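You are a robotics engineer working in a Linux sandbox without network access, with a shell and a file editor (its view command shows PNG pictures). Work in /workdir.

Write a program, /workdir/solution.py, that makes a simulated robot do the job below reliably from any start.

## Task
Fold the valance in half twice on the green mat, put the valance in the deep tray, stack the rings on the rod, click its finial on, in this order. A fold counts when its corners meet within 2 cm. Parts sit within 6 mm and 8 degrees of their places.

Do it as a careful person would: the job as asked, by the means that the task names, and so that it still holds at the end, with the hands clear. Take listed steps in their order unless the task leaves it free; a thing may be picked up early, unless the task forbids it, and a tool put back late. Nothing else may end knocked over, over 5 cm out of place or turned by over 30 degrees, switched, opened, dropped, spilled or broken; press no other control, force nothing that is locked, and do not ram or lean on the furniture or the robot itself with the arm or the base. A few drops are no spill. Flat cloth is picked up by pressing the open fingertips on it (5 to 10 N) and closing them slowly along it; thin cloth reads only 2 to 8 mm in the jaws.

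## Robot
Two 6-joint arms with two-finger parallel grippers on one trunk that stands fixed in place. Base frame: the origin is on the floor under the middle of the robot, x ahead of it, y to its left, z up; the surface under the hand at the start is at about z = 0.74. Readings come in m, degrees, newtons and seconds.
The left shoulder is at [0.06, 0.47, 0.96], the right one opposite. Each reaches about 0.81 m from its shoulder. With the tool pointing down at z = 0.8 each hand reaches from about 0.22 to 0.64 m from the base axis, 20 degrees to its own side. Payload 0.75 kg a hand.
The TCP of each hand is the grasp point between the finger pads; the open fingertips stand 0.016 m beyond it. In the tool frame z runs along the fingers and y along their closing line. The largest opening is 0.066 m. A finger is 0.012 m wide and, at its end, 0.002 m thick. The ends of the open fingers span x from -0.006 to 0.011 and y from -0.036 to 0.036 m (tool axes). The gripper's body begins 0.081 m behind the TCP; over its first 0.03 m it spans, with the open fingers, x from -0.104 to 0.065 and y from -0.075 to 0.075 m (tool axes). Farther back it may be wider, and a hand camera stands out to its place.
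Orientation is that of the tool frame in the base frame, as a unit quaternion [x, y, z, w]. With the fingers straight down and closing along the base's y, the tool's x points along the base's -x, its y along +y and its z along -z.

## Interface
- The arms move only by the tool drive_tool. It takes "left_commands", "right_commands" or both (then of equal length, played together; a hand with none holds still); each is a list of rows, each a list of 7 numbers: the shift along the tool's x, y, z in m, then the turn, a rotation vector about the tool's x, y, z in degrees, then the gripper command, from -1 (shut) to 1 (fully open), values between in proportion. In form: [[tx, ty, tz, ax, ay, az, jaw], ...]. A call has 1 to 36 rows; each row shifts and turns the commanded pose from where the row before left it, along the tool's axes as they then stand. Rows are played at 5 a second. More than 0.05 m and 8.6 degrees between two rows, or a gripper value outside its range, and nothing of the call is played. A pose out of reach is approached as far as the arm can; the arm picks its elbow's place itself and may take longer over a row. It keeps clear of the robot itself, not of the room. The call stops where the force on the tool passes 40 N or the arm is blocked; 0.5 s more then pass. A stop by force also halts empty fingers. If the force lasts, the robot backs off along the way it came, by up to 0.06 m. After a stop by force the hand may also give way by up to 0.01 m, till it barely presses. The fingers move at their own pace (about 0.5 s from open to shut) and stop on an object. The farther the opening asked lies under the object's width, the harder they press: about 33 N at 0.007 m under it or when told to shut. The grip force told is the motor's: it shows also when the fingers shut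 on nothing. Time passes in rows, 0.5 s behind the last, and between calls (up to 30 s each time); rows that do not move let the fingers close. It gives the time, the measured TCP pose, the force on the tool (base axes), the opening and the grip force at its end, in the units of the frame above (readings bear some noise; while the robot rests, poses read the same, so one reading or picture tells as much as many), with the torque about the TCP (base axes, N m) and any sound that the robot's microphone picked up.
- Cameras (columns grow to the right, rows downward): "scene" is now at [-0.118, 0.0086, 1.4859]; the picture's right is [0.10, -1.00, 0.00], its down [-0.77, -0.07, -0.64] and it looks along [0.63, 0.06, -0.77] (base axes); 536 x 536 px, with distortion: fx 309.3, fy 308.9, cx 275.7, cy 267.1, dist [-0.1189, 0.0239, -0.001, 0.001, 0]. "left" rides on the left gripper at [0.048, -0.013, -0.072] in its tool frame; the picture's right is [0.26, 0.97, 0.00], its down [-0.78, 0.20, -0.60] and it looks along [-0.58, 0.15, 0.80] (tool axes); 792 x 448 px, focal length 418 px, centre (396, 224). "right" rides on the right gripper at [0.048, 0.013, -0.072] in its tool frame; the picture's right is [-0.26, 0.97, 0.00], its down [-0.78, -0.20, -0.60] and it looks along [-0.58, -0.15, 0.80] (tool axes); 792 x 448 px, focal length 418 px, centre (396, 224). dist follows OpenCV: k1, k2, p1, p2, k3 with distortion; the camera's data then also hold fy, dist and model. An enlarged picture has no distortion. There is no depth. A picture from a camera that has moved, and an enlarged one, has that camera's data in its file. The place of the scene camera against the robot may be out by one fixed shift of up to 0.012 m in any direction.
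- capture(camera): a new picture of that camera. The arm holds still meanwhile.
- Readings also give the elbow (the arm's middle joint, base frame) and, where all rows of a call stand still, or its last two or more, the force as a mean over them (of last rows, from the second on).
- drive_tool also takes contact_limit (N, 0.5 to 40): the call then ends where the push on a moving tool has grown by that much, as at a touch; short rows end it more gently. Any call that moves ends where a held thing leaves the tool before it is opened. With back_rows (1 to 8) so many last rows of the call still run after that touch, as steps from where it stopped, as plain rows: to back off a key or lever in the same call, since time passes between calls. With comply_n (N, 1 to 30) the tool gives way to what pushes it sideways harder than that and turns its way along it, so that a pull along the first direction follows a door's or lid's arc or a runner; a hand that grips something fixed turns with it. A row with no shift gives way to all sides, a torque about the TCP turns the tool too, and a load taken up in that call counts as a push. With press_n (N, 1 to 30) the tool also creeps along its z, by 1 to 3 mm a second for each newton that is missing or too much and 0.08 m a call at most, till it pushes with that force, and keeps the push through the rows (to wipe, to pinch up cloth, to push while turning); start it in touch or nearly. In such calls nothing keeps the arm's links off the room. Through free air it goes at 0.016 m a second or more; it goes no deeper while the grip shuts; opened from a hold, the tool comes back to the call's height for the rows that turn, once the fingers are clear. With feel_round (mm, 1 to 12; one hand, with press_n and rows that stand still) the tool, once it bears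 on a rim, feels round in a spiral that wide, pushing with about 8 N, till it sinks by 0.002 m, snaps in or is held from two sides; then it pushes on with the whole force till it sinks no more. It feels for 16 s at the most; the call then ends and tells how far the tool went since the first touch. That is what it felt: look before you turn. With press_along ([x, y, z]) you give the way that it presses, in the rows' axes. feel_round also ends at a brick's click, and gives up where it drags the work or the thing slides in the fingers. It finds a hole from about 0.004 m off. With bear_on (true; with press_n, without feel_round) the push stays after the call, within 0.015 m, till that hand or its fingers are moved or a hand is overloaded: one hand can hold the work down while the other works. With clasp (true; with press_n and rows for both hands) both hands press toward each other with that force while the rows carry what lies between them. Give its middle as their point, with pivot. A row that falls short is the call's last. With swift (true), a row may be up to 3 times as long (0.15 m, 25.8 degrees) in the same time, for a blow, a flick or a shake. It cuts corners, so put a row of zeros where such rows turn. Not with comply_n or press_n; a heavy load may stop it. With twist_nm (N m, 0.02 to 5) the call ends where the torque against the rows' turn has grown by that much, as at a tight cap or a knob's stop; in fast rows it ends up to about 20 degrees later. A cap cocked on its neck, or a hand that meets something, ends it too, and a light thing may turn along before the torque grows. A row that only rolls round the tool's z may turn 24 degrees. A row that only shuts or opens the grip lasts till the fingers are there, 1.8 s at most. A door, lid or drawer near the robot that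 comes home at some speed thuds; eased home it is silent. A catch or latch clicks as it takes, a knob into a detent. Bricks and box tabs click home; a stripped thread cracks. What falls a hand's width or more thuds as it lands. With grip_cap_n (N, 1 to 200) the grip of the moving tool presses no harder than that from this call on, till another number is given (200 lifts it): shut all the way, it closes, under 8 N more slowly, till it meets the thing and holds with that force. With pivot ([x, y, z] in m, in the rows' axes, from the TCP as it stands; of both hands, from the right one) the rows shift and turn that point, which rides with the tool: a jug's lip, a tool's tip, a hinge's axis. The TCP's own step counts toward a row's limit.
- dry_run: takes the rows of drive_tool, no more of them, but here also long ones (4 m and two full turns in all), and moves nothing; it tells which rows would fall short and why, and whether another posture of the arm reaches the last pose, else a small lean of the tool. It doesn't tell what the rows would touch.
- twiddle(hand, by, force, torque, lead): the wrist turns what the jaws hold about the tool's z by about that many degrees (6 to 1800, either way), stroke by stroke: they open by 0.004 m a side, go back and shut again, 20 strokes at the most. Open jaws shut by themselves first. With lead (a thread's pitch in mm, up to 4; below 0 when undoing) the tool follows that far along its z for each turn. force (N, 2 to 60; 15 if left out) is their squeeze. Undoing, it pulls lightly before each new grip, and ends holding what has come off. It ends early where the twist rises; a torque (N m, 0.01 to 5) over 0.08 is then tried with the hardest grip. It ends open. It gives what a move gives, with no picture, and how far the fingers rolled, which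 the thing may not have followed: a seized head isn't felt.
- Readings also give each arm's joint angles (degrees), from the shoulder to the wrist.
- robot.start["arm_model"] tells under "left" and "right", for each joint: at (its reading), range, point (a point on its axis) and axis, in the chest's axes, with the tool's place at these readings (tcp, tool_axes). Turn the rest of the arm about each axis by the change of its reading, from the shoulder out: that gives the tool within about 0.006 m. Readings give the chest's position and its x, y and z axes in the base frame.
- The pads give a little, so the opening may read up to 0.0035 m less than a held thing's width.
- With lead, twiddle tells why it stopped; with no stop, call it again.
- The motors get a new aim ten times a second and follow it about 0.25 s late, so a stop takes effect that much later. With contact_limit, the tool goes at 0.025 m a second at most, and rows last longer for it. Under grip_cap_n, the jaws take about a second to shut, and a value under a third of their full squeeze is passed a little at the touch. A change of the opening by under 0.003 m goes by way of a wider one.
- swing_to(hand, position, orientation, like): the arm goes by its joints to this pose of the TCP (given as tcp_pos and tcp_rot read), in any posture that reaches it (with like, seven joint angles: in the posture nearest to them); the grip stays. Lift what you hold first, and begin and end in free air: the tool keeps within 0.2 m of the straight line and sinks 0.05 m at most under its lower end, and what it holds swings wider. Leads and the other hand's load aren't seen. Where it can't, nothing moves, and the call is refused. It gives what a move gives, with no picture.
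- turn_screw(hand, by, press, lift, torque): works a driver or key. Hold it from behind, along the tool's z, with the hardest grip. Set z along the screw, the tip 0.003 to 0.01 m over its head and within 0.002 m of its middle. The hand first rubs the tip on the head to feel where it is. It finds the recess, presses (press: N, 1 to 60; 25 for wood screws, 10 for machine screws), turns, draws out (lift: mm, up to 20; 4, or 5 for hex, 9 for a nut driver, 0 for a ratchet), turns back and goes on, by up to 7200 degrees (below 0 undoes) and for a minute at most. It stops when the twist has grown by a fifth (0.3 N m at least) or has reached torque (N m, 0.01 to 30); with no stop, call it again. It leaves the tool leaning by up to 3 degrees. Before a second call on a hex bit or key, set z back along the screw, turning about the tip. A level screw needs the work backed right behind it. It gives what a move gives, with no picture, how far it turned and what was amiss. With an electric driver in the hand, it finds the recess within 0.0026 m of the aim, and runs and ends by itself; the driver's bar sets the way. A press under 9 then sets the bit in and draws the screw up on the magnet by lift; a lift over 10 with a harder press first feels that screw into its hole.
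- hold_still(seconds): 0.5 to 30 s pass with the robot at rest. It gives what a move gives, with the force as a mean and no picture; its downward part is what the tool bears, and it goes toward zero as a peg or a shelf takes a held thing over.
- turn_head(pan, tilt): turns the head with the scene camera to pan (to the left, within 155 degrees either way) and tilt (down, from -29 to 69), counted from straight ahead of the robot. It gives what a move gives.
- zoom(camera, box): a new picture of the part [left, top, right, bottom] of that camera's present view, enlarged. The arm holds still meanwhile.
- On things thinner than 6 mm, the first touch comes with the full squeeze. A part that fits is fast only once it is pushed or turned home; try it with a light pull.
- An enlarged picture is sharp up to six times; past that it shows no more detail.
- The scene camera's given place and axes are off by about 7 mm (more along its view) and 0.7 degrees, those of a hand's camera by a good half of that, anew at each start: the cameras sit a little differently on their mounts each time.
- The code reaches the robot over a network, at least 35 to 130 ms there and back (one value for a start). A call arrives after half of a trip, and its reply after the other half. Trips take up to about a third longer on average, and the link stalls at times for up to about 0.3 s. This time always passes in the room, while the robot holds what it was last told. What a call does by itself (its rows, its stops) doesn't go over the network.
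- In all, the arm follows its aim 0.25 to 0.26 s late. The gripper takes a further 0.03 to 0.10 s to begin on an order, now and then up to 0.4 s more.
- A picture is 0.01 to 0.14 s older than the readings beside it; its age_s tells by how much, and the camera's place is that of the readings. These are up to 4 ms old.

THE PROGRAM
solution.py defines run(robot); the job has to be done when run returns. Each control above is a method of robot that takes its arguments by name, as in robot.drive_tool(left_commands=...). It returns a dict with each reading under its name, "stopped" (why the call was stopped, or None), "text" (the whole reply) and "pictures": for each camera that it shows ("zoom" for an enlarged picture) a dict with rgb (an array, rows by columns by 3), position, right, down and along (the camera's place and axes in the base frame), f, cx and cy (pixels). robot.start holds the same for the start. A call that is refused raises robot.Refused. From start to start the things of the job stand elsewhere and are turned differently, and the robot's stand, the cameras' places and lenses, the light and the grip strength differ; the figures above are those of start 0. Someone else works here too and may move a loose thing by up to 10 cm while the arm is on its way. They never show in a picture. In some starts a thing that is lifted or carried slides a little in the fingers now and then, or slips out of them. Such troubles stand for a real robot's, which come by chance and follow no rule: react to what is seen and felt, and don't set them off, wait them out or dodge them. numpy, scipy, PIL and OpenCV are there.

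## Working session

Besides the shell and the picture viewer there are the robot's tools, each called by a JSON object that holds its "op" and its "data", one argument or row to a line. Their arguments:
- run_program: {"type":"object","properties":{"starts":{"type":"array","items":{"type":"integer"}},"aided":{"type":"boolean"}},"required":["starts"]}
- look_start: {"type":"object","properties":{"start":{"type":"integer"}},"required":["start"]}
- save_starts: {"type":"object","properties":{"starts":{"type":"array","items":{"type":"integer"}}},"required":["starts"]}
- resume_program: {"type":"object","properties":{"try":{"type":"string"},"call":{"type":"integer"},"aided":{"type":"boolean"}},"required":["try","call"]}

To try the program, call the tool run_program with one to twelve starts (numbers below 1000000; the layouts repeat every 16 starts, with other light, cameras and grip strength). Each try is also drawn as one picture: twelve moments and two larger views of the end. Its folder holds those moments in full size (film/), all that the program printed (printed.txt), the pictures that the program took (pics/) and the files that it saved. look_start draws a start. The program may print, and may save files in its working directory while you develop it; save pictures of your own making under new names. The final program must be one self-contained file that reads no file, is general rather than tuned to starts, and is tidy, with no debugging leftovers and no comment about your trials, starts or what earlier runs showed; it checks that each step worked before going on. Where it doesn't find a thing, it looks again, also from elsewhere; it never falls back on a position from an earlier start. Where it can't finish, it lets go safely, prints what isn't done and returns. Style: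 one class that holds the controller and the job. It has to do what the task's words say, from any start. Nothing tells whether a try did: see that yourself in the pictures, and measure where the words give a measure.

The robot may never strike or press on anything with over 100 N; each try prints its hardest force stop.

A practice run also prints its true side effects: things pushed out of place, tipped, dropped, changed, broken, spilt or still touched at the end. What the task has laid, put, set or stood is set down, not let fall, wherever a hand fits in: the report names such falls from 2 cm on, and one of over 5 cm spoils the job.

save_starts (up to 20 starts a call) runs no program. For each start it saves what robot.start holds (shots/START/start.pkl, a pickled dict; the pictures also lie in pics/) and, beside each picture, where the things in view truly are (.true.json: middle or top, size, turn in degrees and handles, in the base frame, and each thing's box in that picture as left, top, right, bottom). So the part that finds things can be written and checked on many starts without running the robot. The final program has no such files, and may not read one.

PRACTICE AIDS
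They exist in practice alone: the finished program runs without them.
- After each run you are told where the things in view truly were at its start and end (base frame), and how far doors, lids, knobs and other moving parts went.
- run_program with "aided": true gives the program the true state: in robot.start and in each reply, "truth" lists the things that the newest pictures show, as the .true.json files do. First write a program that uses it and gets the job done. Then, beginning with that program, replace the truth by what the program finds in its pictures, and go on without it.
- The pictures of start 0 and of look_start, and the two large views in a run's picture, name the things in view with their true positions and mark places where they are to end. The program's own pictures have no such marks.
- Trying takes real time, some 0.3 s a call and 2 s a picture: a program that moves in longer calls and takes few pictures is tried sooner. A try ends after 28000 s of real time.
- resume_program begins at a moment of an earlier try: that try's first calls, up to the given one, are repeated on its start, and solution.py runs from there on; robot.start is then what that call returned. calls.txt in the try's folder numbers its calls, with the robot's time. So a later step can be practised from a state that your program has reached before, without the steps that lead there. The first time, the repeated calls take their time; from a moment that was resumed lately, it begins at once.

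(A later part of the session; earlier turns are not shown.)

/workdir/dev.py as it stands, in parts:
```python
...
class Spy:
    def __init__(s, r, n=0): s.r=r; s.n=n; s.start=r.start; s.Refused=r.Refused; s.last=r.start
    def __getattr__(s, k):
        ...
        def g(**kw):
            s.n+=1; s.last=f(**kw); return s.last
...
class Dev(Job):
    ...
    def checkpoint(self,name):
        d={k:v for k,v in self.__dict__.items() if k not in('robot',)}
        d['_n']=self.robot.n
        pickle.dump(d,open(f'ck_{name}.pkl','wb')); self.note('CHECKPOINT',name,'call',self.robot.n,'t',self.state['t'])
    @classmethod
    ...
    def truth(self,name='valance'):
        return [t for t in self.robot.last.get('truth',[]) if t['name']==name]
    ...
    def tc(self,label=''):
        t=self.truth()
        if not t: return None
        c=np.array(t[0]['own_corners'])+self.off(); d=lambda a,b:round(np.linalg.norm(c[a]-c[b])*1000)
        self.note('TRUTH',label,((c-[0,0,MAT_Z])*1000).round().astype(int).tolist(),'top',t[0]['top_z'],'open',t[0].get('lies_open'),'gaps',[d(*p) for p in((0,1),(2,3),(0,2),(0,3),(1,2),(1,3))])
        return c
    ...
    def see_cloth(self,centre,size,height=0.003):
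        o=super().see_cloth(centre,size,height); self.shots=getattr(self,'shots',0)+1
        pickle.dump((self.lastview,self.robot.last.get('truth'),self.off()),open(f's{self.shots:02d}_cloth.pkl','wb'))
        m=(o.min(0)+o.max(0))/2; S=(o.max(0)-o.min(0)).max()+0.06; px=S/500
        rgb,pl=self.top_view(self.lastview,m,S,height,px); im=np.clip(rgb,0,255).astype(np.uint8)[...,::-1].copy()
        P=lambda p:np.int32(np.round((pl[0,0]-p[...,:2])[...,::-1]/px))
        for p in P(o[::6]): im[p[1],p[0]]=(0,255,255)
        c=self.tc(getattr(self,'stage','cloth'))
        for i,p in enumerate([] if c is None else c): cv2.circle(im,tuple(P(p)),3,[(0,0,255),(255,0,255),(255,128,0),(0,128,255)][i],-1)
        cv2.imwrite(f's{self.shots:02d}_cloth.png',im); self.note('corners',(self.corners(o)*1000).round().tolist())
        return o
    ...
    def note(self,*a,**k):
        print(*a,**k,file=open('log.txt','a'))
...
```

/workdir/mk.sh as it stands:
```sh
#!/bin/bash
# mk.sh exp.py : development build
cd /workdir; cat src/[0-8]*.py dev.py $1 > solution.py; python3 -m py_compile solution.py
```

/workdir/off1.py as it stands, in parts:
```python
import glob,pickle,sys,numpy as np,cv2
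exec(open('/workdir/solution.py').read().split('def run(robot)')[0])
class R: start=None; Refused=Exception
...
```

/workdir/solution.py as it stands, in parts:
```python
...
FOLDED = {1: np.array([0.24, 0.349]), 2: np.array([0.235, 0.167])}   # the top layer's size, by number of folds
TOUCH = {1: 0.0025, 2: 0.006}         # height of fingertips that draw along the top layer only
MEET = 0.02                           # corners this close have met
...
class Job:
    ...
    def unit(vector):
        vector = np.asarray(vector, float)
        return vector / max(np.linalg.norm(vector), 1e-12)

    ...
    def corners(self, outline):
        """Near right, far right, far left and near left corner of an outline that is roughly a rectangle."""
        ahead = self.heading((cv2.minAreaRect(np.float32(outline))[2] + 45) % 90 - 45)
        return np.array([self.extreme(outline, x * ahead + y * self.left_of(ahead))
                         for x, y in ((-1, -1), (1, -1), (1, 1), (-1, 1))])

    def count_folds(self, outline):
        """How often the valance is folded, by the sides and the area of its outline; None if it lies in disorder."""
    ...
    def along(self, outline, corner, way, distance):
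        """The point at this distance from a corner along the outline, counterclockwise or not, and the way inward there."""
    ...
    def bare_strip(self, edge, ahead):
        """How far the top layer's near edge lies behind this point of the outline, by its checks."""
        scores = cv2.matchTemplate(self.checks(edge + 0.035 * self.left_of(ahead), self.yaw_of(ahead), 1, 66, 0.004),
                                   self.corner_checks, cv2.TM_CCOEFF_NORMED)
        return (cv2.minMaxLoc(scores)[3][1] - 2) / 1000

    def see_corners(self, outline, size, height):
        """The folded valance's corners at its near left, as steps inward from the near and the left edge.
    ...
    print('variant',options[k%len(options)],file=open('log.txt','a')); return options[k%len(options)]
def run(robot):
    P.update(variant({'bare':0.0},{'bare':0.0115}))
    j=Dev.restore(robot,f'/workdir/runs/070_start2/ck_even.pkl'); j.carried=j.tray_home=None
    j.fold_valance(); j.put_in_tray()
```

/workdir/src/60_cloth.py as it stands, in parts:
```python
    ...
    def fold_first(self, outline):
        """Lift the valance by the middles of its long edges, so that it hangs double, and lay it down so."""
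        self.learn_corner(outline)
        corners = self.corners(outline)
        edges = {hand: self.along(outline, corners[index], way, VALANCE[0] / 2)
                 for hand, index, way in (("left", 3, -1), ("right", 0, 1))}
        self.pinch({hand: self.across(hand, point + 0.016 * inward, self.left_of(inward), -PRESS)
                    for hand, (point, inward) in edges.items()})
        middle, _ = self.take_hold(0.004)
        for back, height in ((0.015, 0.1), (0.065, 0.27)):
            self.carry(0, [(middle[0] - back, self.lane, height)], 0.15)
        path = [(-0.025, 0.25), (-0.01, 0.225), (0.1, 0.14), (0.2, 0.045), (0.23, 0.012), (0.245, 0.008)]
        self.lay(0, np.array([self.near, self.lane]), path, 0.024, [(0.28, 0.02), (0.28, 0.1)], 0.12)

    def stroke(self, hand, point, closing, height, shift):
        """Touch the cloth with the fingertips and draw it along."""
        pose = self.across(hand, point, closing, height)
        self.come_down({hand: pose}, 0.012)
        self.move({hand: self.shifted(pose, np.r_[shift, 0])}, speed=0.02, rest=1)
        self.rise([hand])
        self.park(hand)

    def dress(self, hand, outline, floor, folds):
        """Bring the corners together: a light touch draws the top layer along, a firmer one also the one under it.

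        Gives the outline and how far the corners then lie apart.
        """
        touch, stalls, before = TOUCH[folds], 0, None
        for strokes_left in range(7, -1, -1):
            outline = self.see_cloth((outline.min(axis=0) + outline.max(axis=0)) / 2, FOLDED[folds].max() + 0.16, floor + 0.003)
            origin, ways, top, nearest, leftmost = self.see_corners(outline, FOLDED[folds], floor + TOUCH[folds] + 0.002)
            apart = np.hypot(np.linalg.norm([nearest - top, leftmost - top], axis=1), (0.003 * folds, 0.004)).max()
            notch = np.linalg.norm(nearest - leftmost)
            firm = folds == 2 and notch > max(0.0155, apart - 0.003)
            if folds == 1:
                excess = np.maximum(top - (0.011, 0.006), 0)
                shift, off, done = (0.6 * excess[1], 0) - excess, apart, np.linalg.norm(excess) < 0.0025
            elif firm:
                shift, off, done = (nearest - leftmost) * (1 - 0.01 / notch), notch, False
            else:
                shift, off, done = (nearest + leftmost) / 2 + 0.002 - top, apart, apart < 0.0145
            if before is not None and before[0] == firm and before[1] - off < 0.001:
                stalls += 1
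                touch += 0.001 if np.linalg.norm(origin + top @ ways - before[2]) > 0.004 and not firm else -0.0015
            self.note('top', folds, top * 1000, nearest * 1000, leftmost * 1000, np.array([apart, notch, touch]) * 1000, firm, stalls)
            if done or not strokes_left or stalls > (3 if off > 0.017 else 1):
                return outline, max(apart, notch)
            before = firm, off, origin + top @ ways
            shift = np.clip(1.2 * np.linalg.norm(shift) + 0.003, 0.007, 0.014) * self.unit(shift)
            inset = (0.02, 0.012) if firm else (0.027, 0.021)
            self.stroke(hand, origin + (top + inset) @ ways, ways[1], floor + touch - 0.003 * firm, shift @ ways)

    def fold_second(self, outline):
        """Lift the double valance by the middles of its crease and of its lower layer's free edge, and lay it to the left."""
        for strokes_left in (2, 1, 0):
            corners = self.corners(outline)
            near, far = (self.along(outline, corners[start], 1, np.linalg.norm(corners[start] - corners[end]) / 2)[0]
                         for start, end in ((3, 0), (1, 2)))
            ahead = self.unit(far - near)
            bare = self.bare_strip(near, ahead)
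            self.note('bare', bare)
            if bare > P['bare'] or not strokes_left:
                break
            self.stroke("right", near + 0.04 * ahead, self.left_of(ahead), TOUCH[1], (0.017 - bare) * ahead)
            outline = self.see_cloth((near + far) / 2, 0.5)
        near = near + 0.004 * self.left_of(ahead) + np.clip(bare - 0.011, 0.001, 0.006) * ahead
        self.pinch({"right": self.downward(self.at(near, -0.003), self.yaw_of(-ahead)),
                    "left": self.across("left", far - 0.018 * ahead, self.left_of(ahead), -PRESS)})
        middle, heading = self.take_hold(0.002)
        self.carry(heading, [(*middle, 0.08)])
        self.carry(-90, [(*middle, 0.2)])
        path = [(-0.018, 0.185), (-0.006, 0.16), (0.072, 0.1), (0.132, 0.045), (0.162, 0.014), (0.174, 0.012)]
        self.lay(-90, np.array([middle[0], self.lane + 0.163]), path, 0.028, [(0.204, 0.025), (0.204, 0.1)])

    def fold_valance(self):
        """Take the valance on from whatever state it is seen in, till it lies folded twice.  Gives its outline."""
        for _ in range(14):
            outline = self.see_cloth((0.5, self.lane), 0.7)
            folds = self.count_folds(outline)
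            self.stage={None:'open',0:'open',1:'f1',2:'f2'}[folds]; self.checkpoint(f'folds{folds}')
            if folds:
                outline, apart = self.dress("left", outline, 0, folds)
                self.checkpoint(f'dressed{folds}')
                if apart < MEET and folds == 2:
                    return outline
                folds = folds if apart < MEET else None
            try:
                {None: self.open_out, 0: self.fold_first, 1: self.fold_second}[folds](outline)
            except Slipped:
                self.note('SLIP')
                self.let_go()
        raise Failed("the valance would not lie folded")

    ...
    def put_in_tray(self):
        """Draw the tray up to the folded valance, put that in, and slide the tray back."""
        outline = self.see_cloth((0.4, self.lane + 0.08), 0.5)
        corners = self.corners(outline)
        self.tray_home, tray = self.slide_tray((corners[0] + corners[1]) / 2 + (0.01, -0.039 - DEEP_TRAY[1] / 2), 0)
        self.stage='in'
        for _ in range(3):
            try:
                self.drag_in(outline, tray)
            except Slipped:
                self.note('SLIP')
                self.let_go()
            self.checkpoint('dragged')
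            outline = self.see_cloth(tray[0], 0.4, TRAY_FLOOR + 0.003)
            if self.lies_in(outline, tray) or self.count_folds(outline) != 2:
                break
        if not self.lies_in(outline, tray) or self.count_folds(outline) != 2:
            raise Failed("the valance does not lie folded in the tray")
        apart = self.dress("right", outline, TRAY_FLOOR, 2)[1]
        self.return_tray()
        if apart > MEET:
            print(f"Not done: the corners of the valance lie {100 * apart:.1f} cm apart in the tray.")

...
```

```bash
cd /workdir; for r in runs/07[34]*; do echo $r; grep -v '^corners\|^CHECK' $r/log.txt | cut -c1-200; tail -3 $r/printed.txt; done
```

```text
runs/073_start2
variant {'bare': 0.0}
TRUTH f1 [[268, -149, 2], [279, -139, 1], [281, 212, 1], [275, 203, 4]] top 0.756 open 0.51 gaps [15, 11, 361, 352, 351, 342]
TRUTH f1 [[268, -149, 2], [279, -139, 1], [281, 212, 1], [275, 203, 4]] top 0.756 open 0.51 gaps [15, 11, 361, 352, 351, 342]
top 1 [0. 8.] [2.1 6.9] [ 6.2 -1. ] [11.6  8.9  2.5] False 0
bare 0.01
pinched #64 t=117 [('r', [265.0, 40.0, 1.0], 7.6, 2.4, 8.9), ('l', [494.0, 32.0, 3.0], 3.0, 6.5, 8.6)]
TRUTH f1 [[272, 182, 1], [280, 181, 4], [274, 187, 6], [277, 181, 10]] top 0.765 open 0.27 gaps [9, 8, 7, 10, 9, 7]
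TRUTH f2 [[272, 182, 1], [280, 181, 4], [274, 187, 6], [277, 181, 10]] top 0.765 open 0.27 gaps [9, 8, 7, 10, 9, 7]
top 2 [7.7 4.5] [1.4 5.8] [ 5.7 -1. ] [8.8 8.  6. ] False 0
TRUTH f2 [[272, 182, 1], [280, 181, 4], [274, 187, 6], [277, 181, 10]] top 0.765 open 0.27 gaps [9, 8, 7, 10, 9, 7]
wall #78 t=149 [('r', [396.0, -250.0, 16.0], 2.2, 4.6, 33.1)]
tray [ 403.1 -367.3] 1.5 [ 406.5 -149.9] 0.0
scooped #88 t=171 [('l', [296.0, 33.0, 3.0], -1.4, 10.5, 13.2), ('r', [487.0, 33.0, 9.0], 3.8, 5.4, 13.1)]
TRUTH in [[300, -64, 6], [310, -64, 9], [309, -57, 10], [307, -70, 13]] top 0.774 open 0.26 gaps [10, 13, 12, 12, 7, 8]
TRUTH in [[300, -64, 6], [310, -64, 9], [309, -57, 10], [307, -70, 13]] top 0.774 open 0.26 gaps [10, 13, 12, 12, 7, 8]
top 2 [10. 10.] [ 1.9 10.1] [12.9 -1. ] [12.  15.6  6. ] True 0
TRUTH in [[300, -64, 6], [310, -64, 8], [307, -59, 11], [303, -74, 13]] top 0.773 open 0.26 gaps [10, 16, 10, 13, 7, 13]
top 2 [ 5. 12.] [2. 5.] [11. -1.] [14.9 10.8  6. ] False 0
TRUTH in [[300, -64, 6], [311, -62, 9], [314, -48, 9], [310, -62, 13]] top 0.774 open 0.26 gaps [12, 15, 21, 12, 14, 4]
top 2 [11. 12.] [ 1.  15.1] [15.2 -0.8] [14.  21.3  6. ] True 0
TRUTH in [[300, -64, 6], [309, -64, 9], [308, -55, 10], [304, -70, 13]] top 0.771 open 0.27 gaps [9, 16, 13, 10, 9, 9]
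top 2 [ 5. 13.] [1.9 8.2] [11.8 -1. ] [16.  13.5  6. ] False 0
TRUTH in [[300, -64, 6], [310, -64, 9], [312, -49, 9], [308, -64, 12]] top 0.771 open 0.27 gaps [10, 16, 19, 10, 15, 4]
top 2 [ 8.8 13.5] [ 1. 16.] [13.8 -1. ] [15.9 21.3  6. ] True 0
TRUTH in [[298, -65, 6], [307, -66, 9], [306, -57, 10], [300, -73, 13]] top 0.77 open 0.27 gaps [10, 17, 12, 11, 9, 11]
top 2 [ 3. 13.] [2. 7.] [11. -1.] [16.6 12.   6. ] False 0
TRUTH in [[299, -65, 6], [309, -64, 8], [311, -49, 8], [307, -63, 12]] top 0.772 open 0.27 gaps [10, 15, 20, 10, 15, 5]
top 2 [ 7.7 12.6] [ 0.1 16.1] [12.  -0.8] [14.6 20.7  6. ] True 0
TRUTH in [[298, -65, 6], [307, -65, 8], [304, -57, 10], [299, -71, 13]] top 0.771 open 0.27 gaps [9, 15, 11, 9, 9, 11]
top 2 [ 1.7 12.9] [1.  9.2] [ 7.9 -0.9] [15.6 12.2  6. ] False 0
wall #148 t=271 [('r', [404.0, -33.0, 15.0], 2.3, 4.6, 33.1)]
tray [ 406.4 -149.9] 0.0 [ 409.5 -374.1] 1.5
runs/074_start2
variant {'bare': 0.0115}
TRUTH f1 [[268, -149, 2], [279, -139, 1], [281, 212, 1], [275, 203, 4]] top 0.756 open 0.51 gaps [15, 11, 361, 352, 351, 342]
TRUTH f1 [[268, -149, 2], [279, -139, 1], [281, 212, 1], [275, 203, 4]] top 0.756 open 0.51 gaps [15, 11, 361, 352, 351, 342]
top 1 [0. 8.] [2.1 6.9] [ 6.2 -1. ] [11.6  8.9  2.5] False 0
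bare 0.01
TRUTH f1 [[268, -149, 2], [279, -139, 1], [281, 212, 1], [275, 203, 4]] top 0.756 open 0.51 gaps [15, 11, 361, 352, 351, 342]
bare 0.01
TRUTH f1 [[269, -149, 5], [279, -139, 1], [281, 212, 1], [275, 203, 4]] top 0.756 open 0.51 gaps [15, 11, 361, 352, 351, 342]
bare 0.011
pinched #78 t=134 [('r', [267.0, 41.0, 1.0], 3.6, 2.4, 8.8), ('l', [493.0, 30.0, 3.0], 4.2, 3.2, 14.5)]
TRUTH f1 [[297, 192, 1], [281, 180, 4], [284, 184, 5], [280, 174, 8]] top 0.777 open 0.25 gaps [20, 11, 16, 26, 5, 7]
TRUTH f2 [[297, 192, 1], [281, 180, 4], [284, 184, 5], [280, 174, 8]] top 0.777 open 0.25 gaps [20, 11, 16, 26, 5, 7]
top 2 [-1.2 15. ] [ 1.  10.1] [12.9 -1. ] [21.7 16.3  6. ] False 0
TRUTH f2 [[298, 194, 1], [283, 183, 5], [285, 186, 5], [285, 181, 8]] top 0.778 open 0.25 gaps [19, 6, 16, 20, 4, 4]
top 2 [ 1.6 10.9] [1.  9.3] [12.9 -0.9] [16.8 15.6  6. ] True 0
TRUTH f2 [[296, 190, 1], [281, 179, 4], [284, 183, 5], [282, 177, 9]] top 0.778 open 0.25 gaps [19, 7, 14, 21, 5, 5]
top 2 [ 0.6 10.9] [ 1.  11.1] [13. -1.] [17.6 17.   4.5] True 1
TRUTH f2 [[295, 188, 1], [280, 177, 4], [282, 180, 5], [280, 175, 9]] top 0.777 open 0.25 gaps [19, 7, 16, 21, 4, 5]
top 2 [-1.3 12. ] [1.2 9.8] [13.4 -1. ] [20.  16.3  4.5] False 1
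TRUTH f2 [[296, 189, 1], [281, 178, 4], [282, 182, 5], [282, 177, 8]] top 0.777 open 0.25 gaps [19, 6, 16, 20, 4, 4]
top 2 [ 0.6 10.9] [1.2 8.9] [12.3 -1. ] [17.1 14.9  4.5] False 1
TRUTH f2 [[296, 189, 1], [281, 178, 4], [283, 182, 5], [283, 177, 9]] top 0.777 open 0.25 gaps [19, 6, 15, 19, 5, 5]
top 2 [ 2. 10.] [ 1.  10.8] [14.2 -1. ] [16.9 17.7  4.5] True 1
TRUTH f2 [[291, 184, 1], [277, 172, 4], [278, 176, 5], [278, 171, 9]] top 0.777 open 0.25 gaps [19, 6, 16, 20, 4, 5]
top 2 [-0.4 11. ] [1.3 9.4] [12.8 -1. ] [18.2 15.5  4.5] True 1
TRUTH f2 [[291, 183, 1], [276, 172, 3], [278, 176, 4], [273, 168, 8]] top 0.777 open 0.25 gaps [19, 10, 15, 24, 5, 7]
top 2 [-2.2 14.1] [ 1.8 13. ] [16.7 -1. ] [24.5 20.5  4.5] False 1
  File "solution.py", line 922, in open_out
    raise Failed("the valance shows no short edge to take it by")
<run_path>.Failed: the valance shows no short edge to take it by
```

```bash
cd /workdir; ls runs/074_start2/*.png | head -20; python3 - <<'E'
import cv2,glob,numpy as np
f=sorted(glob.glob('/workdir/runs/074_start2/s*_cloth.png')); g=sorted(glob.glob('/workdir/runs/073_start2/s*_cloth.png'))
cv2.imwrite('v/t.png',np.hstack([cv2.imread(x) for x in (f[3],f[5],g[3],g[5])]))
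E
```

```text
runs/074_start2/film.png
runs/074_start2/s07_cloth.png
runs/074_start2/s08_cloth.png
runs/074_start2/s09_cloth.png
runs/074_start2/s10_cloth.png
runs/074_start2/s11_cloth.png
runs/074_start2/s12_cloth.png
runs/074_start2/s13_cloth.png
runs/074_start2/s14_cloth.png
runs/074_start2/s15_cloth.png
runs/074_start2/s16_cloth.png
runs/074_start2/s17_cloth.png
runs/074_start2/s18_cloth.png
runs/074_start2/s19_cloth.png
```

View /workdir/v/t.png

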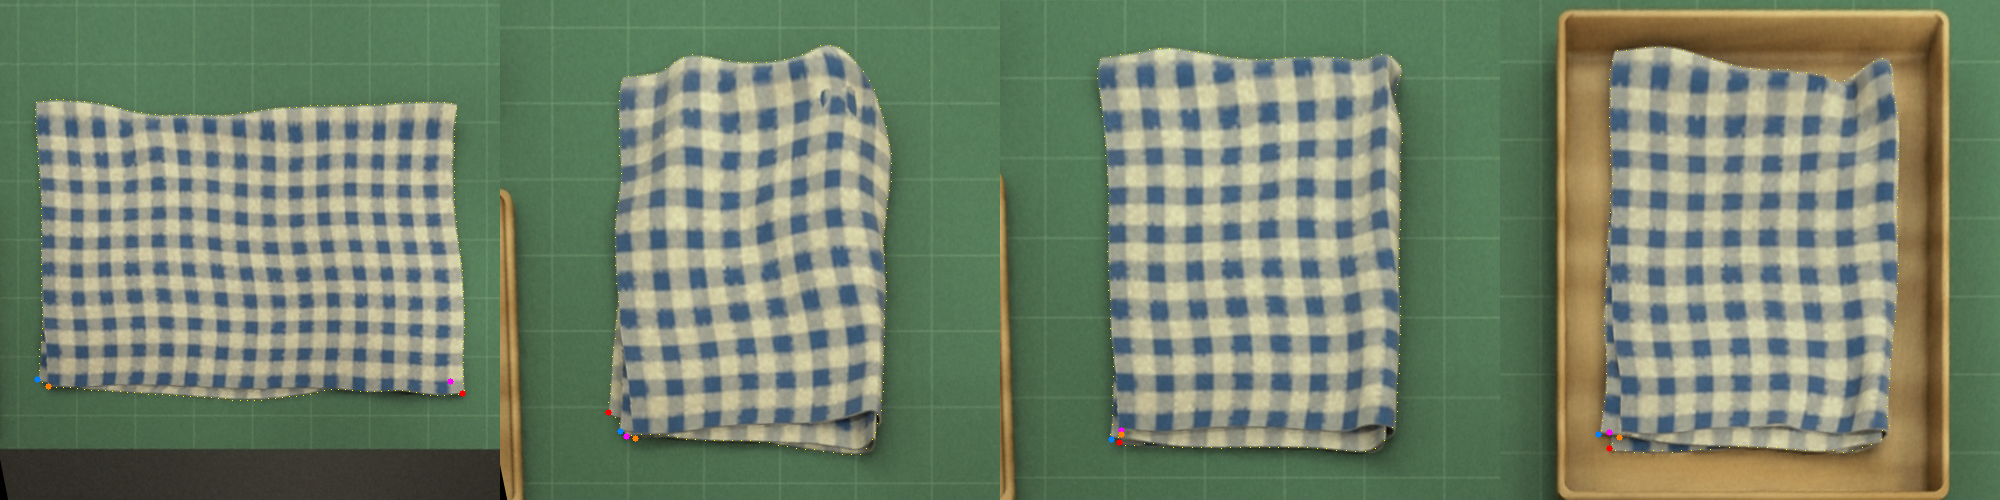

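```bash
cd /workdir; cat > ed.py <<'E'
class F:
    def __init__(s,p): s.p=p; s.s=open(p).read()
    def sub(s,old,new):
        assert s.s.count(old)==1,(s.s.count(old),old); s.s=s.s.replace(old,new); return s
    def block(s,start,end,new):
        a=s.s.index(start); b=s.s.index(end,a) if end else len(s.s); s.s=s.s[:a]+new+s.s[b:]; return s
    def save(s): open(s.p,'w').write(s.s)
E
python3 - <<'E'
from ed import F
f=F('src/60_cloth.py')
f.block('        touch, stalls, before = TOUCH','    def fold_second(','''        touch, sense, stalls, before = TOUCH[folds], 1, 0, None
        for strokes in range(8):
            outline = self.see_cloth((outline.min(axis=0) + outline.max(axis=0)) / 2, FOLDED[folds].max() + 0.16, floor + 0.003)
            origin, ways, top, nearest, leftmost = self.see_corners(outline, FOLDED[folds], floor + TOUCH[folds] + 0.002)
            loose = np.hypot(np.linalg.norm([nearest - top, leftmost - top], axis=1), (0.003 * folds, 0.004)).max()
            notch = np.linalg.norm(nearest - leftmost)
            apart, firm = max(loose, notch), folds == 2 and notch > loose
            if before is not None and before[0] == firm and before[1] - apart < 0.001:
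                stalls += 1
                moved = np.linalg.norm(origin + top @ ways - before[2]) > 0.004
                touch += 0.001 if moved else -0.0015
                sense *= -1 if moved and firm else 1
            if folds == 1:
                excess = np.maximum(top - (0.011, 0.006), 0)
                way, length = (0.6 * excess[1], 0) - excess, 1.3 * np.linalg.norm(excess) + 0.003
                done = np.linalg.norm(excess) < 0.0025 or (stalls > 1 and apart < 0.017)
            else:
                way = sense * (nearest - leftmost) if firm else (nearest + leftmost) / 2 + 0.002 - top
                length, done = 1.5 * (apart - 0.0125) if firm else apart - 0.009, apart < 0.0145 + 0.0005 * strokes
            self.note('top', folds, top * 1000, nearest * 1000, leftmost * 1000, np.array([loose, notch, touch]) * 1000, firm, stalls)
            if done or strokes == 7:
                return outline, apart
            before, inset = (firm, apart, origin + top @ ways), (0.02, 0.012) if firm else (0.027, 0.021)
            self.stroke(hand, origin + (top + inset) @ ways, ways[1], floor + touch - 0.003 * firm,
                        np.clip(length, 0.006, 0.014) * self.unit(way) @ ways)

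''')
f.block('        for strokes_left in (2, 1, 0):','        near = near + 0.004','''        corners = self.corners(outline)
        near, far = (self.along(outline, corners[start], 1, np.linalg.norm(corners[start] - corners[end]) / 2)[0]
                     for start, end in ((3, 0), (1, 2)))
        ahead = self.unit(far - near)
        bare = self.bare_strip(near, ahead)
        self.note('bare', bare)
''')
f.sub('''                if apart < MEET and folds == 2:
                    return outline
''','''                if folds == 2:
                    return outline
''')
f.sub("            self.stage={None:'open',0:'open',1:'f1',2:'f2'}[folds]; self.checkpoint(f'folds{folds}')\n","            self.checkpoint(f'folds{folds}')\n")
f.sub("        self.stage='in'\n","")
f.save()
f=F('dev.py')
f.sub("c=self.tc(getattr(self,'stage','cloth'))","""t=self.truth(); lo=t[0]['lies_open'] if t else 0; k=self.count_folds(o)
        c=self.tc('in' if height>0.005 else {None:'open',0:'open',1:'f1',2:'f2'}[k])""")
f.sub("pickle.dump(d,open(f'ck_{name}.pkl','wb'))","name+='' if not os.path.exists(f'ck_{name}.pkl') else f'_{self.robot.n}'\n        pickle.dump(d,open(f'ck_{name}.pkl','wb'))")
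f.save()
E
cat > build.py <<'E'
"""Final build: the sources without their development lines."""
import glob,re,ast,sys
lines=[]
for f in sorted(glob.glob('/workdir/src/[0-8]*.py')):
    lines+=[l for l in open(f).read().rstrip('\n').split('\n') if not re.match(r'\s*self\.(note|st|snap|dbg|dbh|checkpoint)\(',l)]+['']
s='\n'.join(lines).rstrip('\n')+'\n\n\ndef run(robot):\n    Job(robot).run()\n'
s=re.sub(r'\n{3,}(?=    )','\n\n',s)
assert 'P[' not in s
t=ast.parse(s)
defs=[n.name for n in ast.walk(t) if isinstance(n,ast.FunctionDef)]
print('unused methods',[d for d in defs if d not in('__init__','run') and len(re.findall(r'\b'+d+r'\b',s))<2])
consts=[x.id for n in t.body if isinstance(n,ast.Assign) for x in ast.walk(n.targets[0]) if isinstance(x,ast.Name)]
print('unused constants',[c for c in consts if len(re.findall(r'\b'+c+r'\b',s))<2])
for n in ast.walk(t):
    if isinstance(n,ast.FunctionDef):
        st={x.id for x in ast.walk(n) if isinstance(x,ast.Name) and isinstance(x.ctx,ast.Store)}|{a.arg for a in n.args.args}
        ld={x.id for x in ast.walk(n) if isinstance(x,ast.Name) and isinstance(x.ctx,ast.Load)}
        if st-ld-{'_','self'}: print('unused in',n.name,st-ld-{'_','self'})
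missing={a for a in re.findall(r'self\.(\w+)\(',s)}-set(defs); print('missing',missing)
print(len(s.split('\n')),'lines; longest',max(map(len,s.split('\n'))))
open('/workdir/solution.py','w').write(s)
E
cat > full.py <<'E'
def run(robot):
    Dev(Spy(robot)).run()
E
python3 build.py; ./mk.sh full.py
```

```text
Traceback (most recent call last):
  File "/workdir/build.py", line 8, in <module>
    assert 'P[' not in s
           ^^^^^^^^^^^^^
AssertionError
```

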